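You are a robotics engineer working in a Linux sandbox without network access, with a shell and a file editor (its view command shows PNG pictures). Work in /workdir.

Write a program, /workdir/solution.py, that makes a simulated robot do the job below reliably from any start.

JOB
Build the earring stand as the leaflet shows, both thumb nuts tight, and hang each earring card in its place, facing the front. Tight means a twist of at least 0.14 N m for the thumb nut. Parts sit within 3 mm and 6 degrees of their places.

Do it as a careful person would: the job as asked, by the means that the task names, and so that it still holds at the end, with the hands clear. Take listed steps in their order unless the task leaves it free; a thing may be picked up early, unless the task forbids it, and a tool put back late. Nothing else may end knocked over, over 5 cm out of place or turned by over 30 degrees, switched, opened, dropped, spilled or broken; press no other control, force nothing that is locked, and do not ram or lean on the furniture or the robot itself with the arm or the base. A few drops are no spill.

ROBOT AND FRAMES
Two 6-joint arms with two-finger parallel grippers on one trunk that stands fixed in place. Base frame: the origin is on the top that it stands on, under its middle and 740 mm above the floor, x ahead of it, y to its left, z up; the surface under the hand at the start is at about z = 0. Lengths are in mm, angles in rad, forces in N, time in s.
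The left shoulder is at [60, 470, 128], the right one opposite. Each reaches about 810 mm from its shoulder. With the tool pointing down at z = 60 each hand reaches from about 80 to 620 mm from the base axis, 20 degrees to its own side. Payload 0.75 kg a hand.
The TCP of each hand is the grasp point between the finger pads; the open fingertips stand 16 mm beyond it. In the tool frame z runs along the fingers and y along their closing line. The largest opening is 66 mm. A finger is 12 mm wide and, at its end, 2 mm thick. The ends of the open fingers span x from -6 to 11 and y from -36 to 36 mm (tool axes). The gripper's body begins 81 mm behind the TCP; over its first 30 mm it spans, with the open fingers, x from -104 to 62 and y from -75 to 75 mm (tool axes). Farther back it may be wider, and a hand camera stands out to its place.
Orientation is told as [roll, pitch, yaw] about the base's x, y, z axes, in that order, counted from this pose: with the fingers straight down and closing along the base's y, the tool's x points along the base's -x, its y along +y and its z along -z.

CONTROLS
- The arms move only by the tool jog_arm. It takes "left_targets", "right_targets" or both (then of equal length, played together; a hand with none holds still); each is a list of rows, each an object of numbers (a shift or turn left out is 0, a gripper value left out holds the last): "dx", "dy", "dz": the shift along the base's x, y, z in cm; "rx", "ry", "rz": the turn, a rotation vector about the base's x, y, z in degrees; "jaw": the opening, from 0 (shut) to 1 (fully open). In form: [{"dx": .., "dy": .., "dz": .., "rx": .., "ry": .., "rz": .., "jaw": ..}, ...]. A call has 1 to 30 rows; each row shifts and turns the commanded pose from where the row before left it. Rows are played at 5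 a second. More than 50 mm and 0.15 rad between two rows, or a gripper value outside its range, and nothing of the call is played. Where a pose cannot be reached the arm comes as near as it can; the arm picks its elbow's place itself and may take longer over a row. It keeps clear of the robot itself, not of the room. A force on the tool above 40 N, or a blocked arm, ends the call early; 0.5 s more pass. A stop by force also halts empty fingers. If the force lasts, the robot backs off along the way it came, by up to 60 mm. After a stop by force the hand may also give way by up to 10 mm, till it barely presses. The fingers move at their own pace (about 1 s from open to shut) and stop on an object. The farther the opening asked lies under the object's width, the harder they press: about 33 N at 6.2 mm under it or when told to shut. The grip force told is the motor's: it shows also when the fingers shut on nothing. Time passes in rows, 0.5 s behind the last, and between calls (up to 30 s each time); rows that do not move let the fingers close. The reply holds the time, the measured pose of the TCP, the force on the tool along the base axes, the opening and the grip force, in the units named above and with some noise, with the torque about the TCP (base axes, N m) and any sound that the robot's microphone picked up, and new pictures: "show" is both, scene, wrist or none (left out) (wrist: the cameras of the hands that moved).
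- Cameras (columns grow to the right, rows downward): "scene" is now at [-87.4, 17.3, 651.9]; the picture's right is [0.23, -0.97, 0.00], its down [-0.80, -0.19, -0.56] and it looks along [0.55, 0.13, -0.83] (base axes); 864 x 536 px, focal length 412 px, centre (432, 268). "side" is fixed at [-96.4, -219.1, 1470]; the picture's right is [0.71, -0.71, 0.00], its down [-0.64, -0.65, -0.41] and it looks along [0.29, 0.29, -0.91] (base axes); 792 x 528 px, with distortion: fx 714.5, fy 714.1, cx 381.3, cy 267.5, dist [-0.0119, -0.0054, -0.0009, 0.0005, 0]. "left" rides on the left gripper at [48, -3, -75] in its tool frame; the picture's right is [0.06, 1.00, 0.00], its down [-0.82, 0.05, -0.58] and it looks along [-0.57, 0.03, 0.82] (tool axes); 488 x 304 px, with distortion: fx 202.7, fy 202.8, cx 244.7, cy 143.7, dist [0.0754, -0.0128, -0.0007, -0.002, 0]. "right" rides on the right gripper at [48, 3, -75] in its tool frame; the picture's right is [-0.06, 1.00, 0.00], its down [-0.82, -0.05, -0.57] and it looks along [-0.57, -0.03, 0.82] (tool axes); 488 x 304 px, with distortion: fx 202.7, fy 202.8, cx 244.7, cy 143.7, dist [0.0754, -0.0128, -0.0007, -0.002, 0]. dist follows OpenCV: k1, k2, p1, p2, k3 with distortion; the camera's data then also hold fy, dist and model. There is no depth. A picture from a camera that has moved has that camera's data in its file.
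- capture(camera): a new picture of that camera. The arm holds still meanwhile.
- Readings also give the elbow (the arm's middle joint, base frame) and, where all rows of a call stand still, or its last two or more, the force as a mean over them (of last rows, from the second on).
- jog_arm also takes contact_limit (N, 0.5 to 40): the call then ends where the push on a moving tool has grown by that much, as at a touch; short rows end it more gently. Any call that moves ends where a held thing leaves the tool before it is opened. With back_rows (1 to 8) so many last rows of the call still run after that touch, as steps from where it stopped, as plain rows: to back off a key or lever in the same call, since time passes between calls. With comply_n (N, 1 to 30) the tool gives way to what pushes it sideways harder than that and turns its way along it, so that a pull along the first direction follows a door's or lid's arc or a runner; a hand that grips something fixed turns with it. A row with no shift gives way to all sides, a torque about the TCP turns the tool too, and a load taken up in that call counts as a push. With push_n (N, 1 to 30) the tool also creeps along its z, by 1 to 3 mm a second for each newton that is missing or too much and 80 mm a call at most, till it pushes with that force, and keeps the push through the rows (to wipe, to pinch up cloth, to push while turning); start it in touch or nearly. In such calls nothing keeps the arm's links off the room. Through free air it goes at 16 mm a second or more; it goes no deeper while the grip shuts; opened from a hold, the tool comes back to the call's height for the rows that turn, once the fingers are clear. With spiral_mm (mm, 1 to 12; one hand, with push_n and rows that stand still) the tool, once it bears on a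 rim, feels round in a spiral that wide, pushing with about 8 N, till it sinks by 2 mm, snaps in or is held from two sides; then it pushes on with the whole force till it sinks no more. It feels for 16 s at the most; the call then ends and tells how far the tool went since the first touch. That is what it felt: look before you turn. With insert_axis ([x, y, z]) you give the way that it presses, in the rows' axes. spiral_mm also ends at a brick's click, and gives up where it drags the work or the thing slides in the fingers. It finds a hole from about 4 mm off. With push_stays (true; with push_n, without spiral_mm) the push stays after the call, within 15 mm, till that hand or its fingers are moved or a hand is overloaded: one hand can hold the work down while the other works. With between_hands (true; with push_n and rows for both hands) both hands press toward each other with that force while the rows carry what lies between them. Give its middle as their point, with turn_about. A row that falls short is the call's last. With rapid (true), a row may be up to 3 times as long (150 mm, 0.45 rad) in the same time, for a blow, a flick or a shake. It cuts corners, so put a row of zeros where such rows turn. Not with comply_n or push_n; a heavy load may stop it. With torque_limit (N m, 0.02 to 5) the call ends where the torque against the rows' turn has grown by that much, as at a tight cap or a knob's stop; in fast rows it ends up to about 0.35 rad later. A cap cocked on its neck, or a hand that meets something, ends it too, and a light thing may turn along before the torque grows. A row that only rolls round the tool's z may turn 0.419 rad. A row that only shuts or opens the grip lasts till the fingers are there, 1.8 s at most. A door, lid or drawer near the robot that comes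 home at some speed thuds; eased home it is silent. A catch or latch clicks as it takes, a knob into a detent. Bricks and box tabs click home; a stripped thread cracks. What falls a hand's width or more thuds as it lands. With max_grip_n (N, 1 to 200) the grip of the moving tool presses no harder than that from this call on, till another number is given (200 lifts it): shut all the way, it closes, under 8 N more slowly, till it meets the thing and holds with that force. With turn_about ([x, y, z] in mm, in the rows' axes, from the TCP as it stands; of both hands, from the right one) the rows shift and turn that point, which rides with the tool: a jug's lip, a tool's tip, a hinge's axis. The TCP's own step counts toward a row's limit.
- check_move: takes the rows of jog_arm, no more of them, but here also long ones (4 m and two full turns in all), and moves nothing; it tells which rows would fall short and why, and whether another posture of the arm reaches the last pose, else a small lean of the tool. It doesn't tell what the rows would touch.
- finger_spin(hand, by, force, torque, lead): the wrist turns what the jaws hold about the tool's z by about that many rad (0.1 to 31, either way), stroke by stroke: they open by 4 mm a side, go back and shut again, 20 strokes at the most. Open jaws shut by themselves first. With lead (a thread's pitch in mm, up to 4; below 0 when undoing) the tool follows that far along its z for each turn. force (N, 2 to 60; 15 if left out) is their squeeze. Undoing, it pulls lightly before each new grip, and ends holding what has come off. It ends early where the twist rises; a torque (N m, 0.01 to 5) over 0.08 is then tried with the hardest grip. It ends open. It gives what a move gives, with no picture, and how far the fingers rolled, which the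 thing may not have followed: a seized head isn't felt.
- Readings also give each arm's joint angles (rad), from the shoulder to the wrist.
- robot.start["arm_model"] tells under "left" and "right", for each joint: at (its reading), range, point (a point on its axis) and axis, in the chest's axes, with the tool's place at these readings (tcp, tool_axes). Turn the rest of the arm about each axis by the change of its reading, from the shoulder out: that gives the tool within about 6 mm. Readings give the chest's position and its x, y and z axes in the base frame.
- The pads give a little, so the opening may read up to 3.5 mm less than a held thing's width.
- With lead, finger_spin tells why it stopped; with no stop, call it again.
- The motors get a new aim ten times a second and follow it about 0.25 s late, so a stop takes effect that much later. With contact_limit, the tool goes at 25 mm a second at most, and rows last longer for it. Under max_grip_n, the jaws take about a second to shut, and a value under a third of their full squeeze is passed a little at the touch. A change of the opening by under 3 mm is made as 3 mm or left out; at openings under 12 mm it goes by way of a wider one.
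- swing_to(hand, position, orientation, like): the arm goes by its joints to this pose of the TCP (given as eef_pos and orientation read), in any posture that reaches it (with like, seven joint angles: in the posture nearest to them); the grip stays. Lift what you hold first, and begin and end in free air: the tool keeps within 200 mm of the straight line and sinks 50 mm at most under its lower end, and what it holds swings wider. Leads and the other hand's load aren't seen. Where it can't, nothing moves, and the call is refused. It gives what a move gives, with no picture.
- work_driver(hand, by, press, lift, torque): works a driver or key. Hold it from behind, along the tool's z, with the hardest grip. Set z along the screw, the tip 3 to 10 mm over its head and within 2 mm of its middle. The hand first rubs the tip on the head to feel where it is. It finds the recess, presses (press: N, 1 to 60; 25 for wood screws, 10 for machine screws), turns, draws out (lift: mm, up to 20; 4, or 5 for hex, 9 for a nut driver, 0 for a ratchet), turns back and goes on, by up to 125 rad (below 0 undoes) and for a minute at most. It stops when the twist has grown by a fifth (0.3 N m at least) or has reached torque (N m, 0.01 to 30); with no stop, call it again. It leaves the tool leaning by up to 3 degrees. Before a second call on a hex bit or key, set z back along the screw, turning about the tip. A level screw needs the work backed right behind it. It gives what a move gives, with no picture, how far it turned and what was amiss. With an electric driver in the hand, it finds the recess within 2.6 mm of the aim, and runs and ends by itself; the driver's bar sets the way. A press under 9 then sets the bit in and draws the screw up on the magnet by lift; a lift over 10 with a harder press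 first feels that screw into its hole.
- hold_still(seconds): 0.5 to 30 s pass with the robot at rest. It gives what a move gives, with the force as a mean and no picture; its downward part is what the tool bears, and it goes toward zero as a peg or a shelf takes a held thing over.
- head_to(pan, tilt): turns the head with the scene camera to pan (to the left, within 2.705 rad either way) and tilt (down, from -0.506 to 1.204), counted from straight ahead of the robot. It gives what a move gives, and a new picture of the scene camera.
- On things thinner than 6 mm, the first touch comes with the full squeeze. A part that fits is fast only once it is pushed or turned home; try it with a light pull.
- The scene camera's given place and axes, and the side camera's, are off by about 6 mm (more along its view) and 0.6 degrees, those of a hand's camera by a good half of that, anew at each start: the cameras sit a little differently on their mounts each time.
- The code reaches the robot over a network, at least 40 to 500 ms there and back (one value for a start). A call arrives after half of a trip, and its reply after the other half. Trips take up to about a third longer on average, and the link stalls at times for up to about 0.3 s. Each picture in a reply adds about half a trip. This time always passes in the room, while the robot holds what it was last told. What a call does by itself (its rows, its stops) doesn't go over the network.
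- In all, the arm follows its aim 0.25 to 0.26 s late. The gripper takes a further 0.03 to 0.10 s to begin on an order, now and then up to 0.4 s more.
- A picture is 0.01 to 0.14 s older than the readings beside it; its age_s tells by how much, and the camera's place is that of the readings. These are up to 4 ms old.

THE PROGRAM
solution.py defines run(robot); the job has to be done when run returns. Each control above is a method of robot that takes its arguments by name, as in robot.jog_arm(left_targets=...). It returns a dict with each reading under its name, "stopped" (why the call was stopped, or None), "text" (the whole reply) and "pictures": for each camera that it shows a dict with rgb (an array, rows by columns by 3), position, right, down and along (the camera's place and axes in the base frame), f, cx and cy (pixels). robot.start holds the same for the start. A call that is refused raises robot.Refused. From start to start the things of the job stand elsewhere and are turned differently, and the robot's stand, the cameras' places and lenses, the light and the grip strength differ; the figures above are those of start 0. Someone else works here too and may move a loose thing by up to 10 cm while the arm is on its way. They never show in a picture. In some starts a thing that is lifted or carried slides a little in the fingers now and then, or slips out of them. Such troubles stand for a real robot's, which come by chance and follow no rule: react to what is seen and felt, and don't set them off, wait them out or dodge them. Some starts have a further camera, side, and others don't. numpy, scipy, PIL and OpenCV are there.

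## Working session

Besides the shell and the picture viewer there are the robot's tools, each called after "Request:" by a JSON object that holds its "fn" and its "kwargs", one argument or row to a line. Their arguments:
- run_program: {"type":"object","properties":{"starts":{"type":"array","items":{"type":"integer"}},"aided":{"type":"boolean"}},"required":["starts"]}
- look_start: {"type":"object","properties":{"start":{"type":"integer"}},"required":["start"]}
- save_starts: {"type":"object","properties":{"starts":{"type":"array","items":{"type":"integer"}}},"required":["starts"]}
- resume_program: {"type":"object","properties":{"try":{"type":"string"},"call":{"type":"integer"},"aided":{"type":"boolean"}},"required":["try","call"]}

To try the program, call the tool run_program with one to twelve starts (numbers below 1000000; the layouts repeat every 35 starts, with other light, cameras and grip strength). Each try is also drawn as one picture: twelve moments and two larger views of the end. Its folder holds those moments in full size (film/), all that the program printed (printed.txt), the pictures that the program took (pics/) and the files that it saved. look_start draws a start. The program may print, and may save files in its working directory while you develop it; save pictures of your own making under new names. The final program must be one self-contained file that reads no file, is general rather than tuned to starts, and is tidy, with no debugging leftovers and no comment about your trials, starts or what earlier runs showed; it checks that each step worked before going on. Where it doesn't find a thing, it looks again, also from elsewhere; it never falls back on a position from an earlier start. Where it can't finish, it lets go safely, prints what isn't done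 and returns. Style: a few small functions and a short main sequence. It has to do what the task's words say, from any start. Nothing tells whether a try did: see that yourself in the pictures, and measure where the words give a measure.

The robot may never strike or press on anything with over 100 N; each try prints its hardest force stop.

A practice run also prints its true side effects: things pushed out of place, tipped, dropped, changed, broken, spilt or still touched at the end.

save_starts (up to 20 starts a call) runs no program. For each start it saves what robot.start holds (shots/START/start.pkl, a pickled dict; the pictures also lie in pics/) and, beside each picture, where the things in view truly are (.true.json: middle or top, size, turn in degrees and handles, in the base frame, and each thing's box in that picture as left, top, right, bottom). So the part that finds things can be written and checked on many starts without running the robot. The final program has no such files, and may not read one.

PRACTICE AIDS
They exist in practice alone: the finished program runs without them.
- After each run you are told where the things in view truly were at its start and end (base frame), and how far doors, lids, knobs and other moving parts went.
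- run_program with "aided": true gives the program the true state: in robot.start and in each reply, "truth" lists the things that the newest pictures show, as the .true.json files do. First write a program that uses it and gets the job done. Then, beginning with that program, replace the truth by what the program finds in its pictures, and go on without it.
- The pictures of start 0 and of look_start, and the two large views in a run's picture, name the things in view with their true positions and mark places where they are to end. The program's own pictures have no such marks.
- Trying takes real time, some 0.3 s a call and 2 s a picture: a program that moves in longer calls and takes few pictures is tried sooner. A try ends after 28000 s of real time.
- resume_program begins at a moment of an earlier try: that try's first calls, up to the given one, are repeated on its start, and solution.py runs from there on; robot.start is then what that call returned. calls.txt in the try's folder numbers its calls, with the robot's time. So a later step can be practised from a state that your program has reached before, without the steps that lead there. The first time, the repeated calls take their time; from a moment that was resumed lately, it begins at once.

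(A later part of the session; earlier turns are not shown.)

View /workdir/runs/003_start13/pics/000_scene.png

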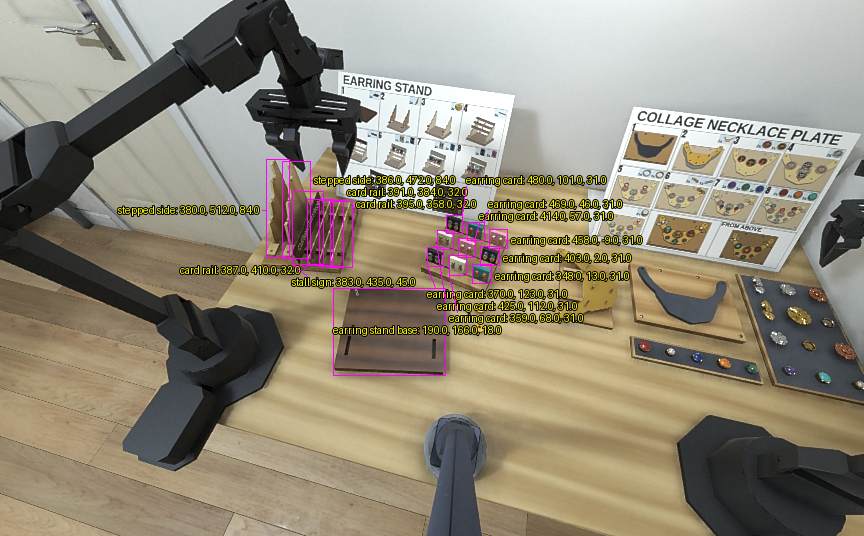

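```bash
cd /workdir; ls -R runs; python3 - <<'E'
import json,pickle,numpy as np
for s in range(0,35,3):
    d=pickle.load(open(f'/workdir/shots/{s}/start.pkl','rb'))
    p=d['pictures']
    print(s,[(c,p[c]['rgb'].shape[:2],p[c]['f'],p[c]['cx'],p[c]['cy'],np.round(p[c].get('dist',[0]),3).tolist()) for c in ('scene','left','side')], p['scene']['position'],p['side']['position'],p['side']['along'])
    print('   ', d['arm_model']['left']['point'][1])
E
```

```text
runs:
003_start13

runs/003_start13:
pics

runs/003_start13/pics:
000_left.json
000_left.png
000_right.json
000_right.png
000_scene.json
000_scene.png
000_side.json
000_side.png
0 [('scene', (536, 864), 412.1, 432.0, 268.0, [0]), ('left', (304, 488), 202.7, 244.7, 143.7, [0.075, -0.013, -0.001, -0.002, 0.0]), ('side', (528, 792), 714.5, 381.3, 267.5, [-0.012, -0.005, -0.001, 0.0, 0.0])] [-87.4  17.3 651.9] [ -96.4 -219.1 1470. ] [ 0.289   0.2905 -0.9122]
    [60.0, 470.0, 0.0]
3 [('scene', (536, 864), 374.6, 432.0, 268.0, [0]), ('left', (304, 488), 202.7, 244.7, 143.7, [0.075, -0.013, -0.001, -0.002, 0.0]), ('side', (528, 792), 714.5, 381.3, 267.5, [-0.012, -0.005, -0.001, 0.0, 0.0])] [-92.2  46.7 662. ] [ 334.8  422.9 1328. ] [-0.0256 -0.1565 -0.9873]
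    [60.0, 470.0, 0.0]
6 [('scene', (536, 864), 336.3, 432.0, 268.0, [0]), ('left', (304, 488), 202.7, 244.7, 143.7, [0.075, -0.013, -0.001, -0.002, 0.0]), ('side', (528, 792), 606.8, 381.3, 267.5, [-0.012, -0.005, -0.001, 0.0, 0.0])] [-81.4  22.3 660.9] [ -99.6   94.1 1126.1] [ 0.3223 -0.0784 -0.9434]
    [60.0, 470.0, 0.0]
9 [('scene', (536, 864), 388.6, 432.0, 268.0, [0]), ('left', (304, 488), 202.7, 244.7, 143.7, [0.075, -0.013, -0.001, -0.002, 0.0]), ('side', (528, 792), 620.0, 381.3, 267.5, [-0.012, -0.005, -0.001, 0.0, 0.0])] [-76.6  11.  664.6] [471.4 148.3 982.8] [-0.1476  0.0795 -0.9858]
    [60.0, 470.0, 0.0]
12 [('scene', (536, 864), 369.6, 432.0, 268.0, [0]), ('left', (304, 488), 202.7, 244.7, 143.7, [0.075, -0.013, -0.001, -0.002, 0.0]), ('side', (528, 792), 714.5, 381.3, 267.5, [-0.012, -0.005, -0.001, 0.0, 0.0])] [-94.4  45.7 658.6] [ 282.2 -163.7 1139.5] [ 0.0033  0.3639 -0.9314]
    [60.0, 470.0, 0.0]
15 [('scene', (536, 864), 360.5, 432.0, 268.0, [0]), ('left', (304, 488), 202.7, 244.7, 143.7, [0.075, -0.013, -0.001, -0.002, 0.0]), ('side', (528, 792), 609.1, 381.3, 267.5, [-0.012, -0.005, -0.001, 0.0, 0.0])] [-84.3  25.3 658.3] [ -28.6  -61.  1093.3] [ 0.3474  0.0756 -0.9347]
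    [60.0, 470.0, 0.0]
18 [('scene', (536, 864), 419.2, 432.0, 268.0, [0]), ('left', (304, 488), 202.7, 244.7, 143.7, [0.075, -0.013, -0.001, -0.002, 0.0]), ('side', (528, 792), 540.8, 381.3, 267.5, [-0.012, -0.005, -0.001, 0.0, 0.0])] [-82.1  25.7 661.5] [138.  489.6 959.7] [ 0.223  -0.3357 -0.9152]
    [60.0, 470.0, 0.0]
21 [('scene', (536, 864), 321.0, 432.0, 268.0, [0]), ('left', (304, 488), 202.7, 244.7, 143.7, [0.075, -0.013, -0.001, -0.002, 0.0]), ('side', (528, 792), 615.8, 381.3, 267.5, [-0.012, -0.005, -0.001, 0.0, 0.0])] [-101.1   44.3  650.8] [ -85.4   35.8 1062.8] [ 0.3807 -0.002  -0.9247]
    [60.0, 470.0, 0.0]
24 [('scene', (536, 864), 445.6, 432.0, 268.0, [0]), ('left', (304, 488), 202.7, 244.7, 143.7, [0.075, -0.013, -0.001, -0.002, 0.0]), ('side', (528, 792), 714.5, 381.3, 267.5, [-0.012, -0.005, -0.001, 0.0, 0.0])] [-90.1  25.4 651.5] [  -4.4   29.6 1487.7] [ 0.2121  0.0039 -0.9772]
    [60.0, 470.0, 0.0]
27 [('scene', (536, 864), 445.1, 432.0, 268.0, [0]), ('left', (304, 488), 202.7, 244.7, 143.7, [0.075, -0.013, -0.001, -0.002, 0.0]), ('side', (528, 792), 628.1, 381.3, 267.5, [-0.012, -0.005, -0.001, 0.0, 0.0])] [-92.9  36.1 653.7] [ -40.3   42.  1104.8] [ 0.2845 -0.0081 -0.9586]
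    [60.0, 470.0, 0.0]
30 [('scene', (536, 864), 375.4, 432.0, 268.0, [0]), ('left', (304, 488), 202.7, 244.7, 143.7, [0.075, -0.013, -0.001, -0.002, 0.0]), ('side', (528, 792), 568.5, 381.3, 267.5, [-0.012, -0.005, -0.001, 0.0, 0.0])] [-89.7  40.  659.8] [  12.2  -80.5 1158.4] [ 0.3202  0.0455 -0.9463]
    [60.0, 470.0, 0.0]
33 [('scene', (536, 864), 336.8, 432.0, 268.0, [0]), ('left', (304, 488), 202.7, 244.7, 143.7, [0.075, -0.013, -0.001, -0.002, 0.0]), ('side', (528, 792), 567.9, 381.3, 267.5, [-0.012, -0.005, -0.001, 0.0, 0.0])] [-78.6  19.4 663.9] [ -39.7 -117.9 1134. ] [ 0.3908  0.052  -0.919 ]
    [60.0, 470.0, 0.0]
```

```bash
cd /workdir; cat > solution.py <<'E'
import numpy as np, pickle, os, time
from scipy.spatial.transform import Rotation as Rot
R0=np.diag([-1.,1,-1])
LOG=[]
def pose(r,h='left'):
    return np.array(r[h+'_eef_pos']), Rot.from_euler('xyz',r[h+'_orientation']).as_matrix()@R0
def rows(dp,dr,jaw=None,step=35,astep=0.12):
    n=int(max(1,np.ceil(np.linalg.norm(dp)/step),np.ceil(np.linalg.norm(dr)/astep)))
    d=np.r_[dp/10,np.degrees(dr)]/n
    row=dict(zip(['dx','dy','dz','rx','ry','rz'],map(float,d)))
    if jaw is not None: row['jaw']=jaw
    return [dict(row) for _ in range(n)]
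def run(robot):
    print(os.getcwd(), os.listdir('.'), [k for k in dir(robot) if not k.startswith('_')])
    r=robot.start
    print(r.get('truth'))
    cp,cR=pose(r)
    def go(p,rpy,show='wrist',jaw=None):
        nonlocal cp,cR,r
        R=Rot.from_euler('xyz',rpy,degrees=True).as_matrix()@R0
        p=np.array(p,float)
        rw=rows(p-cp,Rot.from_matrix(R@cR.T).as_rotvec(),jaw)
        t=time.time()
        while rw:
            r=robot.jog_arm(left_targets=rw[:27]+([{}]*3 if len(rw)<=27 else []),**({'show':show} if len(rw)<=27 else {}))
            rw=rw[27:]
        cp,cR=p,R
        q,Q=pose(r)
        print(len(LOG),p,rpy,'err',np.round(q-p,1),np.round(np.degrees(Rot.from_matrix(Q@R.T).as_rotvec()),2),r['left_force'],r['stopped'],r['time'],round(time.time()-t,1))
        LOG.append(r)
    go([300,212,230],[0,0,0],'both')
    print(r['text'])
    go([300,212,150],[0,15,0])
    go([330,212,100],[0,25,0])
    go([290,290,60],[0,0,0])
    go([400,290,60],[0,15,0])
    go([400,130,60],[0,15,0])
    go([290,130,70],[0,0,0])
    go([290,60,130],[0,0,0])
    go([360,10,100],[0,0,0])
    go([330,10,70],[0,-20,0])
    go([330,100,200],[0,0,0])
    go([360,330,120],[0,0,90])
    go([360,320,90],[20,0,90])
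    go([360,400,200],[20,0,90])
    go([330,400,220],[0,0,0])
    go([300,400,120],[0,0,0])
    go([300,400,240],[0,0,0])
    go([330,490,220],[0,15,0])
    go([230,490,120],[0,-15,0],'both')
    go([300,400,260],[0,0,0])
    go([470,230,200],[0,-25,0])
    go([480,230,130],[0,-25,0])
    go([300,230,230],[0,0,0],jaw=0)
    pickle.dump(LOG,open('log.pkl','wb'))
E
```

```text
(no output)
```

Request:
{"fn": "run_program", "kwargs": {
  "starts": [0],
  "aided": true
}}

```text
start 0: the program ran to its end; ended at 52 s after 23 calls; force stops 0; side effects: none; picture: runs/004_start0/film.png
truly, at the start (base frame, mm): earring stand base middle [346.0, 212.0, 18.0], turned -90.0 degrees; stepped side middle [361.0, 518.0, 84.0], turned -87.0 degrees; stepped side middle [363.0, 478.0, 84.0], turned -87.0 degrees; card rail middle [360.0, 364.0, 32.0], turned 3.0 degrees; card rail middle [359.0, 390.0, 32.0], turned 3.0 degrees; card rail middle [358.0, 416.0, 32.0], turned 3.0 degrees; stall sign middle [357.0, 441.0, 45.0], turned 3.0 degrees; earring card middle [436.0, 3.0, 31.0], turned -93.0 degrees; earring card middle [383.0, 62.0, 31.0], turned -93.0 degrees; earring card middle [489.0, -56.0, 31.0], turned -93.0 degrees; earring card middle [378.0, -50.0, 31.0], turned -93.0 degrees; earring card middle [439.0, 59.0, 31.0], turned -93.0 degrees; earring card middle [492.0, 0.0, 31.0], turned -93.0 degrees; earring card middle [433.0, -53.0, 31.0], turned -93.0 degrees; earring card middle [380.0, 6.0, 31.0], turned -93.0 degrees; earring card middle [495.0, 56.0, 31.0], turned -93.0 degrees
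truly, at the end (base frame, mm): earring stand base middle [346.0, 212.0, 18.0], turned -90.0 degrees; stepped side middle [361.0, 518.0, 84.0], turned -87.0 degrees; stepped side middle [363.0, 478.0, 84.0], turned -87.0 degrees; card rail middle [360.0, 364.0, 32.0], turned 3.0 degrees; card rail middle [359.0, 390.0, 32.0], turned 3.0 degrees; card rail middle [358.0, 416.0, 32.0], turned 3.0 degrees; stall sign middle [357.0, 441.0, 45.0], turned 3.0 degrees; earring card middle [436.0, 3.0, 31.0], turned -93.0 degrees; earring card middle [383.0, 62.0, 31.0], turned -93.0 degrees; earring card middle [489.0, -56.0, 31.0], turned -93.0 degrees; earring card middle [378.0, -50.0, 31.0], turned -93.0 degrees; earring card middle [439.0, 59.0, 31.0], turned -93.0 degrees; earring card middle [492.0, 0.0, 31.0], turned -93.0 degrees; earring card middle [433.0, -53.0, 31.0], turned -93.0 degrees; earring card middle [380.0, 6.0, 31.0], turned -93.0 degrees; earring card middle [495.0, 56.0, 31.0], turned -93.0 degrees
02, 1.499, -0.344]
right_elbow: [124.9, -493.9, 425.9]
left joints allow a turn about the tool's z of: [3.84, -2.094]
chest position: [-0.1, 0.1, 128.0]
chest axes: [[1.0, 0.0, 0.0], [0.0, 1.0, 0.0], [0.0, 0.0, 1.0]]
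head pan, tilt: [0.234, 0.972]
1 [300. 212. 150.] [0, 15, 0] err [-0.8 -1.9  2.3] [ 0.17 -0.79  0.36] [-0.3, -0.6, 0.8] None 4.1 0.9
2 [330. 212. 100.] [0, 25, 0] err [-4.4  3.4 -3.1] [ 0.47 -0.02  0.41] [-2.1, 0.8, -0.8] None 5.8 0.9
3 [290. 290.  60.] [0, 0, 0] err [-0.6  1.5 -2. ] [ 0.29  0.17 -0.17] [1.1, -1.3, 0.1] None 7.8 1.1
4 [400. 290.  60.] [0, 15, 0] err [-4.9  0.4 -2.9] [0.39 0.3  0.12] [-2.1, 0.7, 0.3] None 9.9 1.1
5 [400. 130.  60.] [0, 15, 0] err [-3.6  3.1 -4.7] [ 0.5  -0.05 -0.25] [-2.5, 2.2, -0.3] None 12.2 1.2
6 [290. 130.  70.] [0, 0, 0] err [-0.9  3.1 -7. ] [ 0.8   0.46 -0.23] [1.2, -2.6, 0.4] None 14.2 1.3
7 [290.  60. 130.] [0, 0, 0] err [-1.9  4.4 -4.5] [ 0.52  0.11 -0.17] [-1.3, 2.4, -1.5] None 16.1 1.1
8 [360.  10. 100.] [0, 0, 0] err [-2.9  2.4 -5.7] [0.57 0.17 0.06] [-1.9, 3.7, -0.9] None 17.9 1.0
9 [330.  10.  70.] [0, -20, 0] err [ -0.7   3.8 -14.9] [1.62 0.51 0.12] [2.0, -2.7, -0.9] None 19.8 1.0
10 [330. 100. 200.] [0, 0, 0] err [ -1.8   0.2 -12.7] [ 1.6   0.63 -0.12] [0.6, 0.0, 0.0] None 22.0 1.2
11 [360. 330. 120.] [0, 0, 90] err [-1.9 -0.7 -2.9] [ 1.38  0.68 -0.5 ] [2.0, -0.6, -0.2] None 26.1 2.0
12 [360. 320.  90.] [20, 0, 90] err [-4.9  0.  -0.5] [ 1.2   0.51 -0.38] [-2.4, 1.2, -0.2] None 27.9 1.2
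13 [360. 400. 200.] [20, 0, 90] err [-2.   0.7 -8. ] [ 0.98  1.71 -0.2 ] [-0.1, 0.1, -1.5] None 30.1 1.2
14 [330. 400. 220.] [0, 0, 0] err [ 0.5 -1.3 -0.8] [-0.11  0.11  0.  ] [1.8, -0.6, 0.8] None 34.1 1.9
15 [300. 400. 120.] [0, 0, 0] err [-0.9  0.4  1.1] [-0.11 -0.    0.11] [1.6, -0.1, 1.0] None 36.0 1.1
16 [300. 400. 240.] [0, 0, 0] err [-2.8 -0.2 -2.8] [0.11 0.69 0.11] [0.0, -0.2, -0.5] None 38.0 1.2
17 [330. 490. 220.] [0, 15, 0] err [-3.4 -2.   0. ] [-0.55  0.3   0.32] [-2.6, -1.1, -1.0] None 39.9 1.0
18 [230. 490. 120.] [0, -15, 0] err [-2.4 -0.1  3.3] [-0.5  -0.01 -0.02] [1.1, -1.0, -0.3] None 42.1 1.6
19 [300. 400. 260.] [0, 0, 0] err [-3.   0.5 -2.1] [0.23 0.11 0.06] [-1.1, -0.1, -1.1] None 44.6 1.3
20 [470. 230. 200.] [0, -25, 0] err [-3.9  3.2 -5.4] [0.47 0.99 0.1 ] [-1.9, 1.6, -1.6] None 47.5 1.4
21 [480. 230. 130.] [0, -25, 0] err [-2.8 -0.5 -0.2] [-0.1   0.08 -0.33] [0.9, -0.3, 0.4] None 49.4 1.0
22 [300. 230. 230.] [0, 0, 0] err [ 0.2  1.8 -9.9] [ 1.38  0.57 -0.01] [0.3, 0.4, -2.5] None 51.9 1.3
```

```bash
cd /workdir; ls runs/004_start0 runs/004_start0/pics | head -40; head -c 600 runs/004_start0/printed.txt; echo; head -5 runs/004_start0/calls.txt | cut -c1-400; cat > mont.py <<'E'
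import sys
from PIL import Image, ImageDraw
def mont(files,cols=3,scale=1.0,out='/workdir/v/a.png',rot=True):
    ims=[]
    for f in files:
        im=Image.open(f).convert('RGB') if isinstance(f,str) else Image.fromarray(f)
        if rot and im.size[0]/im.size[1]==488/304: im=im.rotate(180)
        im=im.resize((int(im.size[0]*scale),int(im.size[1]*scale)),Image.LANCZOS)
        if isinstance(f,str): ImageDraw.Draw(im).text((3,3),f.split('/')[-1],fill=(255,0,255))
        ims.append(im)
    w=max(i.size[0] for i in ims);h=max(i.size[1] for i in ims)
    W=Image.new('RGB',(w*cols,h*((len(ims)+cols-1)//cols)))
    for k,i in enumerate(ims): W.paste(i,(w*(k%cols),h*(k//cols)))
    W.save(out)
if __name__=='__main__':
    mont(sys.argv[3:],int(sys.argv[1]),float(sys.argv[2]))
E
python3 mont.py 4 1 runs/004_start0/pics/0*_left.png
```

```text
runs/004_start0:
calls.txt
film
film.png
log.pkl
pics
printed.txt
solution.py

runs/004_start0/pics:
000_left.json
000_left.png
000_right.json
000_right.png
000_scene.json
000_scene.png
000_side.json
000_side.png
001_left.json
001_left.png
001_scene.json
001_scene.png
002_left.json
002_left.png
003_left.json
003_left.png
004_left.json
004_left.png
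006_left.json
006_left.png
007_left.json
007_left.png
008_left.json
008_left.png
010_left.json
010_left.png
011_left.json
011_left.png
012_left.json
012_left.png
/workdir/runs/004_start0 ['.link', 'solution.py', 'printed.txt', 'pics'] ['Refused', 'start']
[{'name': 'earring stand base', 'centre': [346.0, 212.0, 18.0], 'size': [208.0, 180.0, 35.0], 'yaw': -90.0, 'tilt': 0, 'foot_top_z': [0.0, 35.0]}, {'name': 'stepped side', 'centre': [361.0, 518.0, 84.0], 'size': [22.0, 170.0, 156.0], 'yaw': -87.0, 'tilt': 0, 'foot_top_z': [6.0, 162.0]}, {'name': 'stepped side', 'centre': [363.0, 478.0, 84.0], 'size': [22.0, 170.0, 156.0], 'yaw': -87.0, 'tilt': 0, 'foot_top_z': [6.0, 162.0]}, {'name': 'card rail', 'centre': [360.0, 364.0, 32.0], 'size': [196.0, 3.0, 20
1 2.2 s jog_arm
2 4.1 s jog_arm
3 5.8 s jog_arm
4 7.8 s jog_arm
5 9.9 s jog_arm
```

View /workdir/v/a.png

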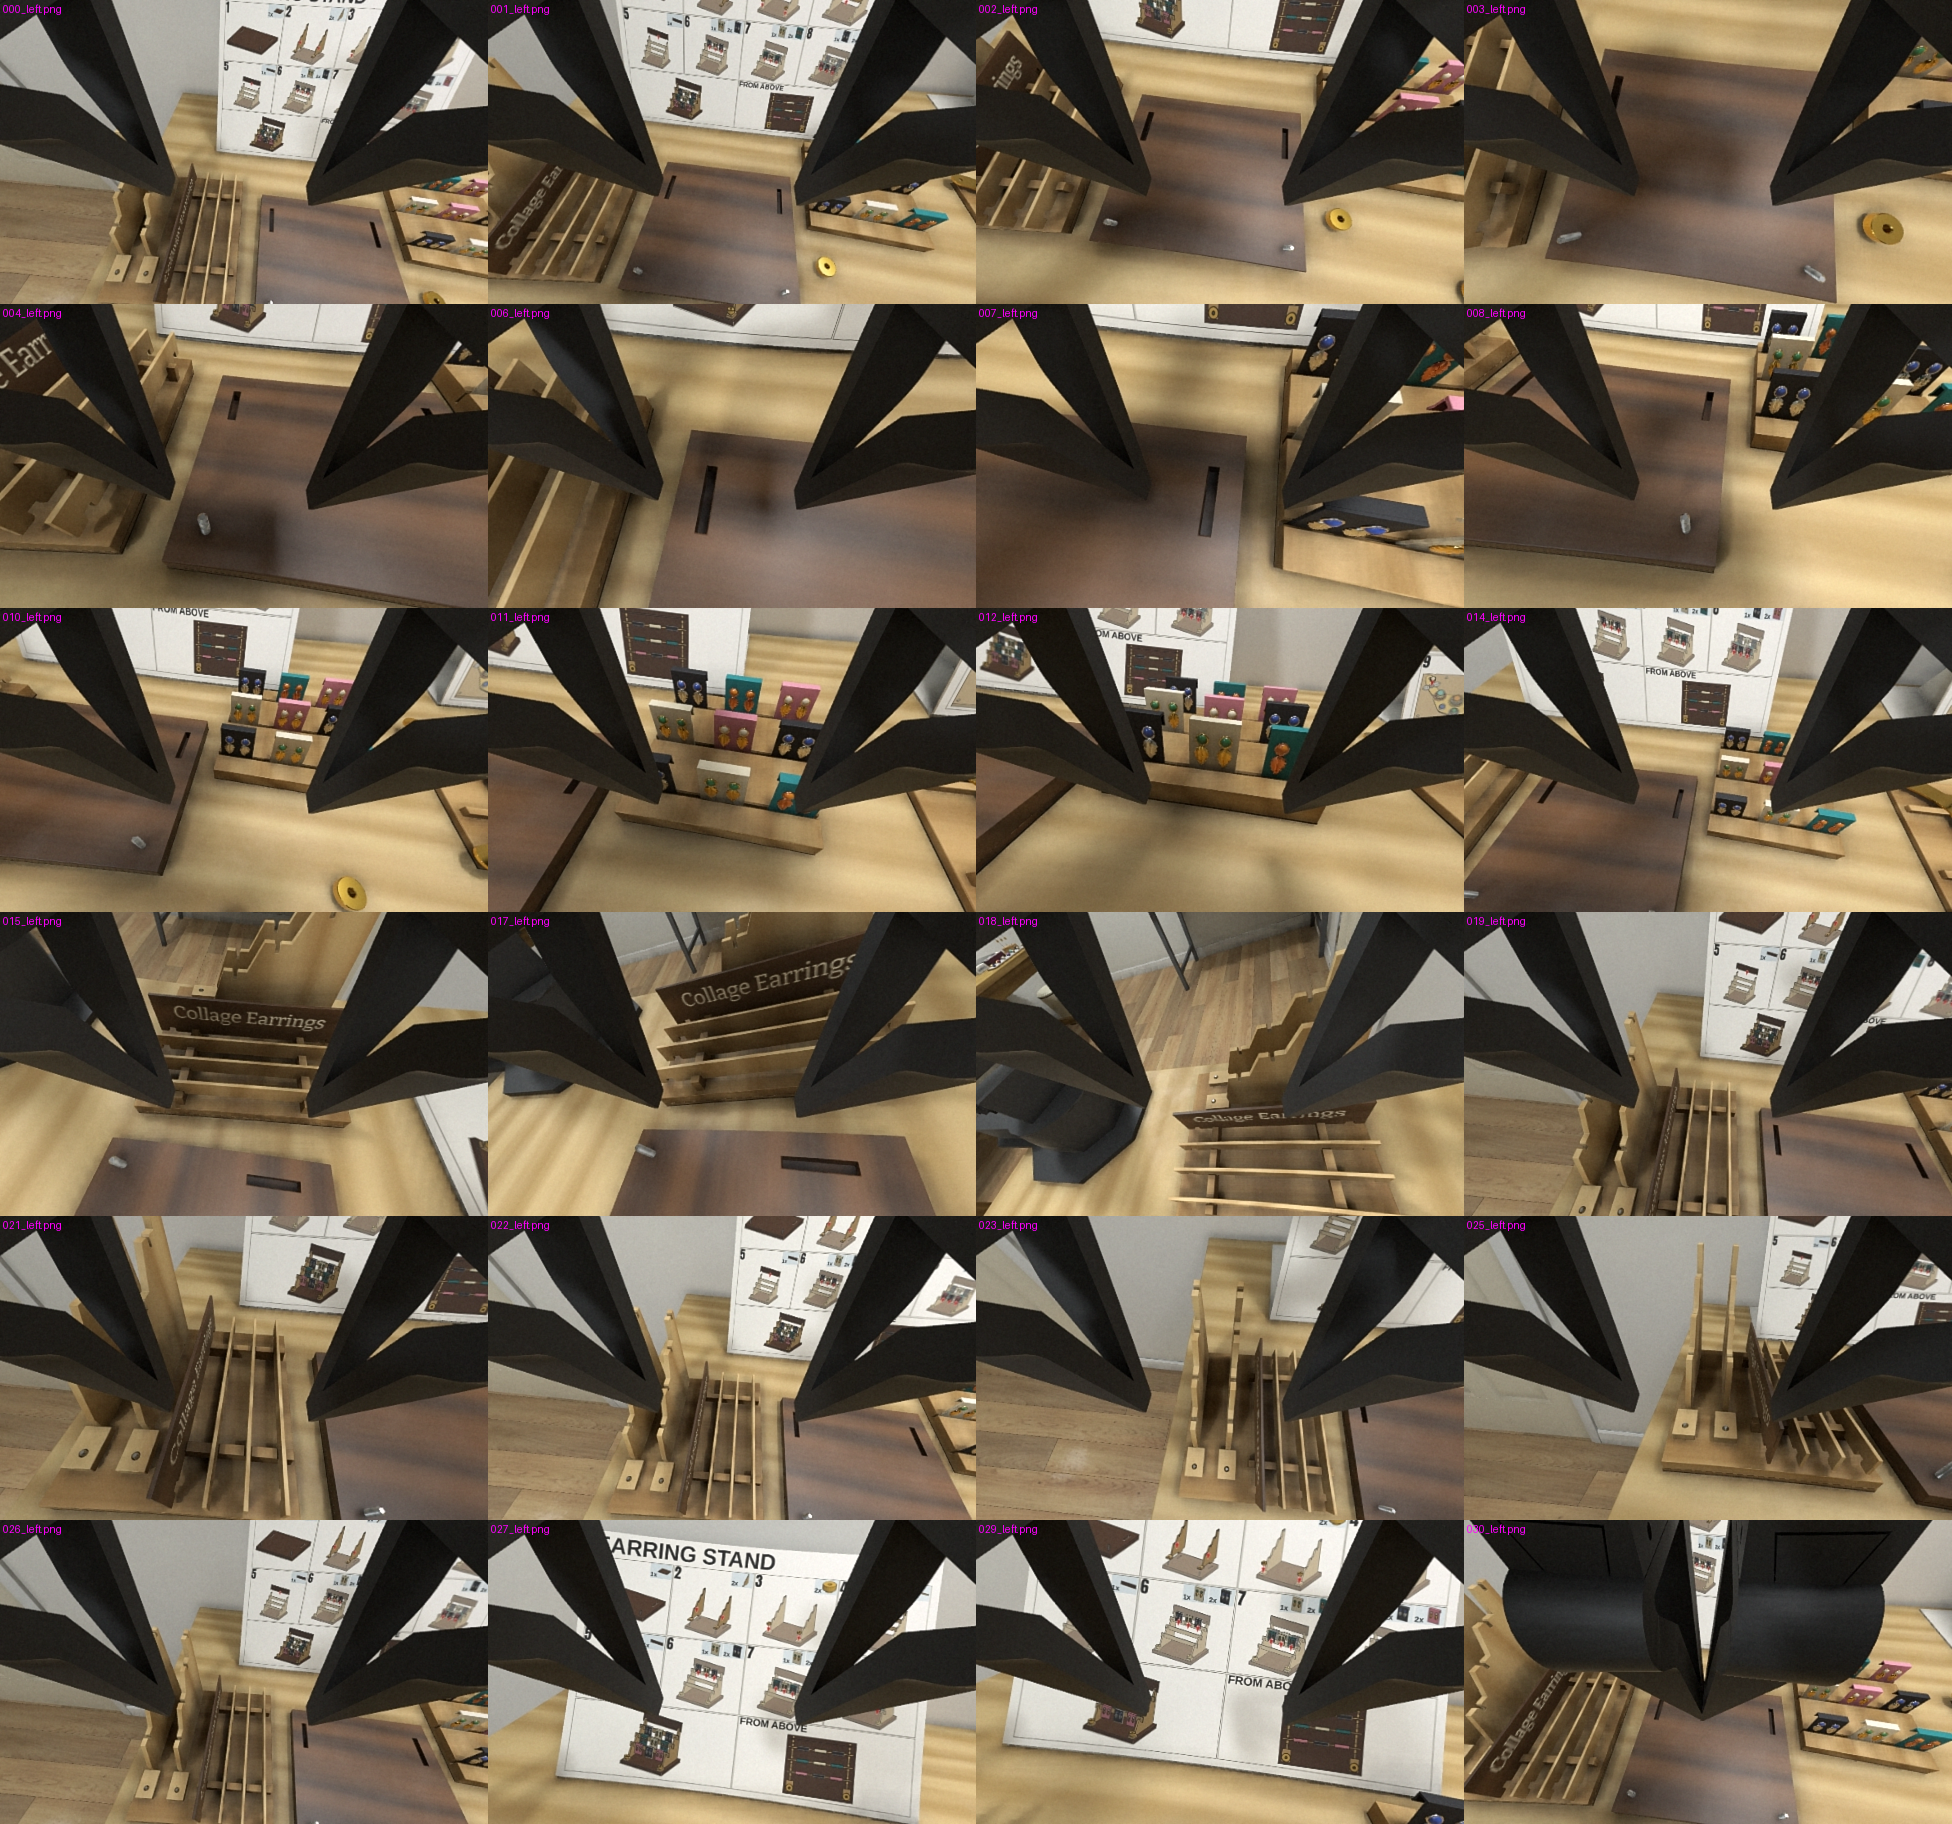

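```bash
cd /workdir; python3 - <<'E'
from PIL import Image
def cr(n,box,s):
    im=Image.open(f'runs/004_start0/pics/{n}_left.png').rotate(180).crop(box)
    return im.resize((im.size[0]*s,im.size[1]*s),Image.BICUBIC)
W=Image.new('RGB',(1900,1300))
W.paste(cr('029',(150,30,340,180),5),(0,0))
W.paste(cr('018',(180,30,400,230),4),(960,0))
W.paste(cr('004',(0,100,180,260),3),(0,800))
W.paste(cr('011',(150,50,350,210),3),(560,800))
W.paste(cr('025',(190,170,430,290),3),(1170,820))
W.save('v/a.png')
E
```

```text
(no output)
```

View /workdir/v/a.png

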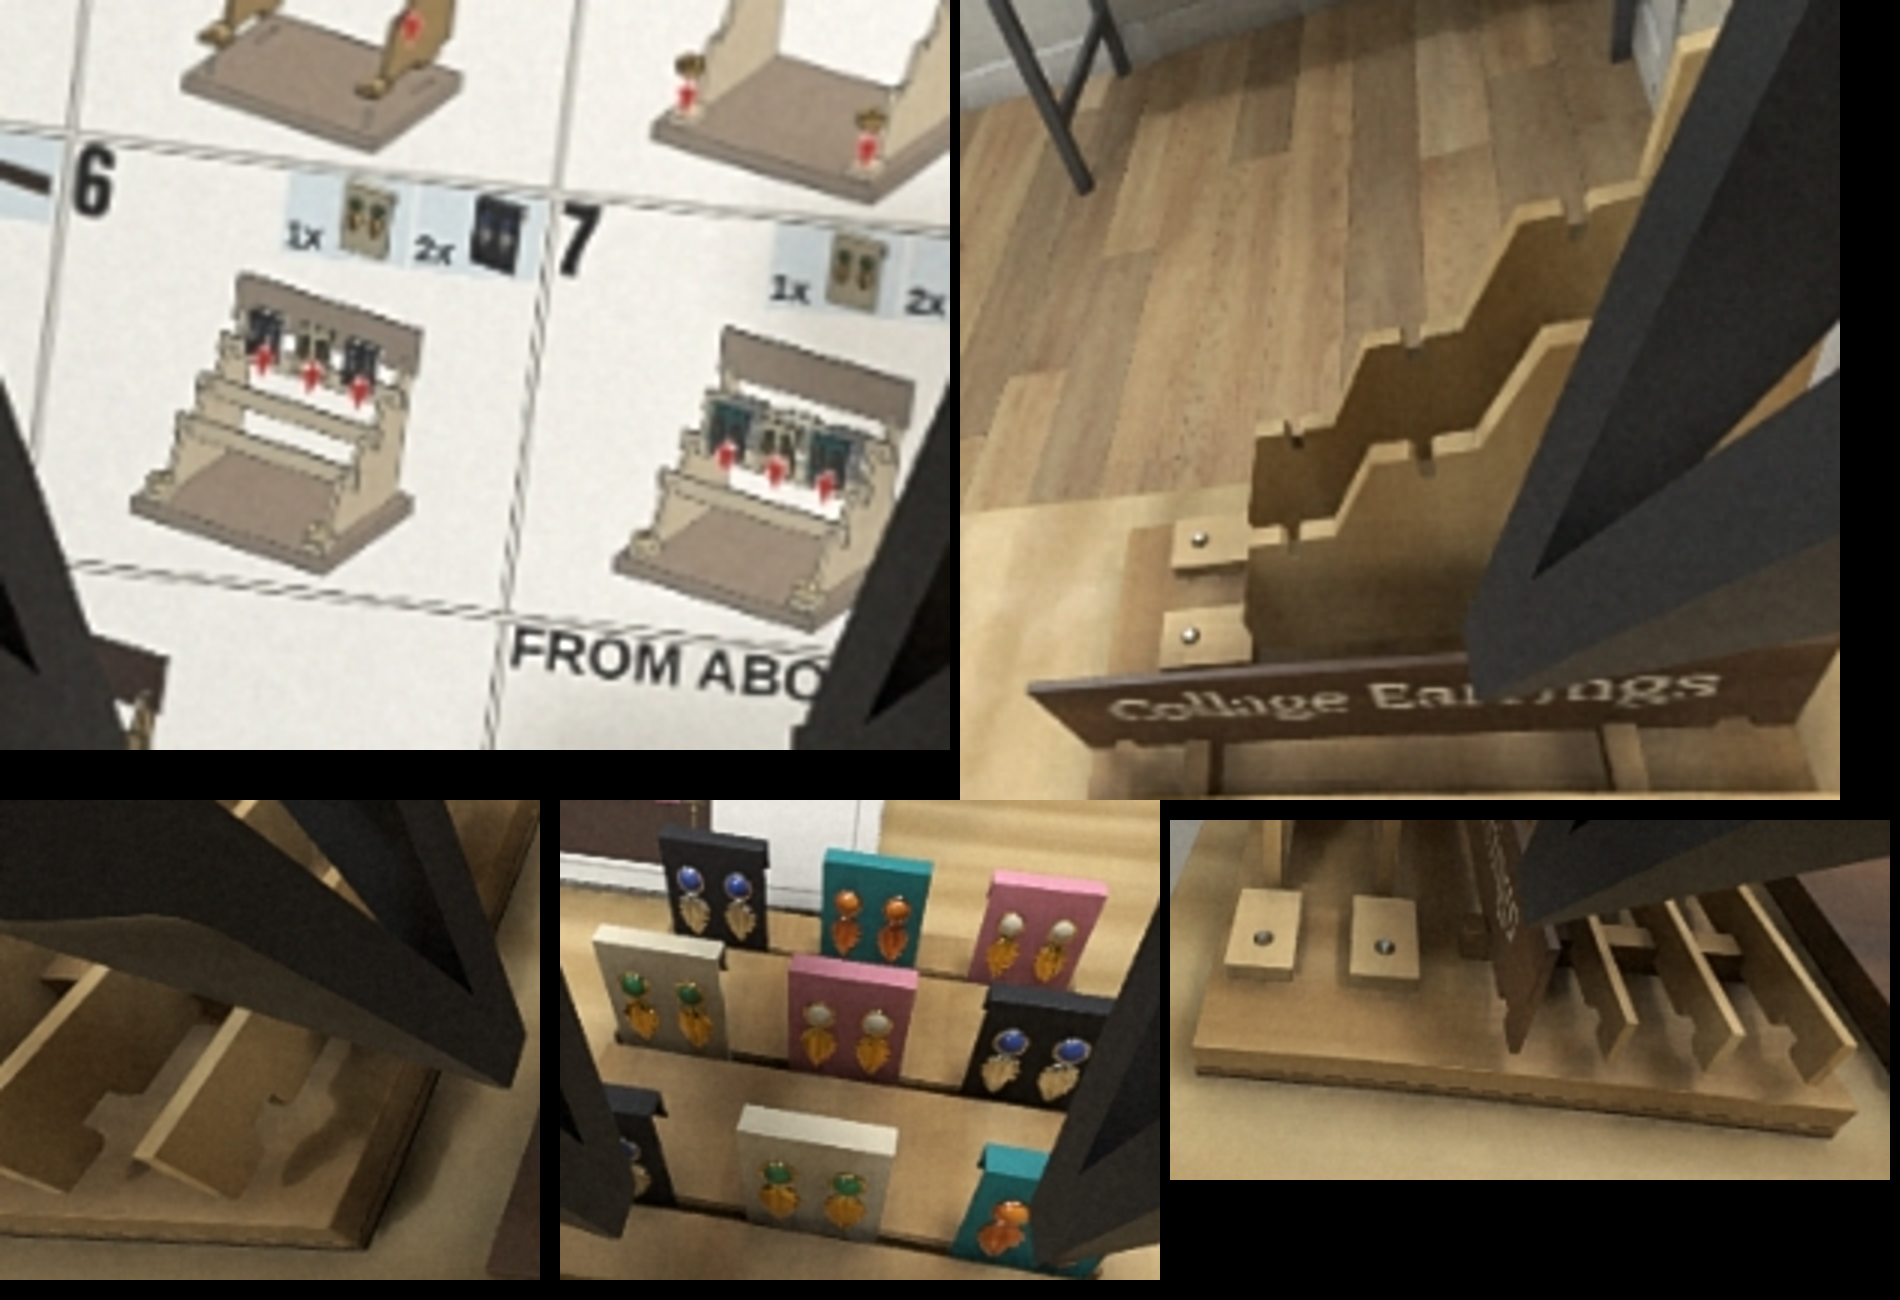

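```bash
cd /workdir
cat > geo.py <<'E'
import numpy as np, cv2, pickle
from scipy.spatial.transform import Rotation as Rot
from scipy.optimize import least_squares
np.set_printoptions(precision=2,suppress=True,linewidth=170)
inv=np.linalg.inv
def T(p=(0,0,0),r=(0,0,0)):
    M=np.eye(4);M[:3,:3]=Rot.from_euler('xyz',r,degrees=True).as_matrix();M[:3,3]=p;return M
def ex(v):
    M=np.eye(4);M[:3,:3]=Rot.from_rotvec(v[3:6]).as_matrix();M[:3,3]=v[:3];return M
def lg(M): return np.r_[M[:3,3],Rot.from_matrix(M[:3,:3]).as_rotvec()]
def lgd(M): v=lg(M); v[3:]=np.degrees(v[3:]); return v
def ap(M,P): return np.asarray(P,float)@M[:3,:3].T+M[:3,3]
DOWN=np.diag([-1.,1,-1,1])
def tool(r,h='left'): return T(r[h+'_eef_pos'],np.degrees(r[h+'_orientation']))@DOWN
class Cam:
    def __init__(s,p):
        s.rgb=p['rgb'];s.f=p['f'];s.fy=p.get('fy',s.f);s.c=np.array([p['cx'],p['cy']]);s.d=np.array(p.get('dist',np.zeros(5)),float)
        M=np.eye(4);u,_,v=np.linalg.svd(np.c_[p['right'],p['down'],p['along']]);M[:3,:3]=u@v;M[:3,3]=p['position'];s.M=M;s.M0=M.copy()
        s.K=np.array([[s.f,0,s.c[0]],[0,s.fy,s.c[1]],[0,0,1]])
    def pc(s,Q):
        z=np.maximum(Q[...,2],1e-3);x=Q[...,0]/z;y=Q[...,1]/z;r=np.minimum(x*x+y*y,3.);k1,k2,p1,p2,k3=s.d
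        g=1+r*(k1+r*(k2+r*k3))
        return np.stack([(x*g+2*p1*x*y+p2*(r+2*x*x))*s.f+s.c[0],(y*g+p1*(r+2*y*y)+2*p2*x*y)*s.fy+s.c[1]],-1)
    def proj(s,P,M=None): return s.pc(ap(inv(s.M if M is None else M),P))
    def ray(s,uv):
        x=cv2.undistortPoints(np.array(uv,float).reshape(-1,1,2),s.K,s.d).reshape(-1,2)
        return np.c_[x,np.ones(len(x))]@s.M[:3,:3].T
    def hit(s,uv,p,n):
        d=s.ray(uv);o=s.M[:3,3];return o+d*(np.dot(np.array(p)-o,n)/(d@n))[:,None]
def rectify(c,O,ux,uy,w,h,s):
    X,Y=np.meshgrid(np.arange(int(w*s))/s,np.arange(int(h*s))/s)
    uv=c.proj(np.array(O)+X[...,None]*np.array(ux)+Y[...,None]*np.array(uy)).astype(np.float32)
    return cv2.remap(c.rgb,uv[...,0],uv[...,1],cv2.INTER_CUBIC)
def save(im,f='/workdir/v/a.png'): cv2.imwrite(f,np.ascontiguousarray(im[...,::-1]))
def tile(ims,cols):
    h=max(i.shape[0] for i in ims);w=max(i.shape[1] for i in ims)
    W=np.zeros((h*((len(ims)+cols-1)//cols),w*cols,3),np.uint8)
    for k,i in enumerate(ims): W[h*(k//cols):h*(k//cols)+i.shape[0],w*(k%cols):w*(k%cols)+i.shape[1]]=i
    return W
def grid(im,x0,y0,s,step=10,sy=1):
    im=im.copy()
    for x in np.arange(np.ceil(x0/step)*step,x0+im.shape[1]/s,step):
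        u=int(round((x-x0)*s)); im[::4,min(u,im.shape[1]-1)]=(0,255,255); cv2.putText(im,'%d'%x,(u+1,10),0,0.35,(255,0,255))
    for k in np.arange(np.ceil(sy*y0/step)*step,sy*y0+im.shape[0]/s,step):
        u=int(round((k-sy*y0)*s)); im[min(u,im.shape[0]-1),::4]=(0,255,255); cv2.putText(im,'%d'%(k*sy),(1,u-1),0,0.35,(255,0,255))
    return im
E
python3 - <<'E'
from geo import *
L=pickle.load(open('runs/004_start0/log.pkl','rb'))
B=T((346,212,0),(0,0,-90))
ims=[]
for c in [Cam(L[0]['pictures']['scene']),Cam(L[1]['pictures']['left']),Cam(L[2]['pictures']['left']),Cam(L[11]['pictures']['left'])]:
    im=rectify(c,ap(B,(-130,120,14)),B[:3,0],-B[:3,1],260,240,3)
    ims.append(grid(im,-130,120,3,20,-1))
save(tile(ims,2))
print(lgd(inv(tool(L[1]))@Cam(L[1]['pictures']['left']).M), inv(tool(L[1]))@Cam(L[1]['pictures']['left']).M)
E
```

```text
[ 47.64  -4.08 -73.57 -28.06 -26.4   83.68] [[  0.06  -0.82  -0.57  47.64]
 [  1.     0.05   0.03  -4.08]
 [ -0.    -0.57   0.82 -73.57]
 [  0.     0.     0.     1.  ]]
```

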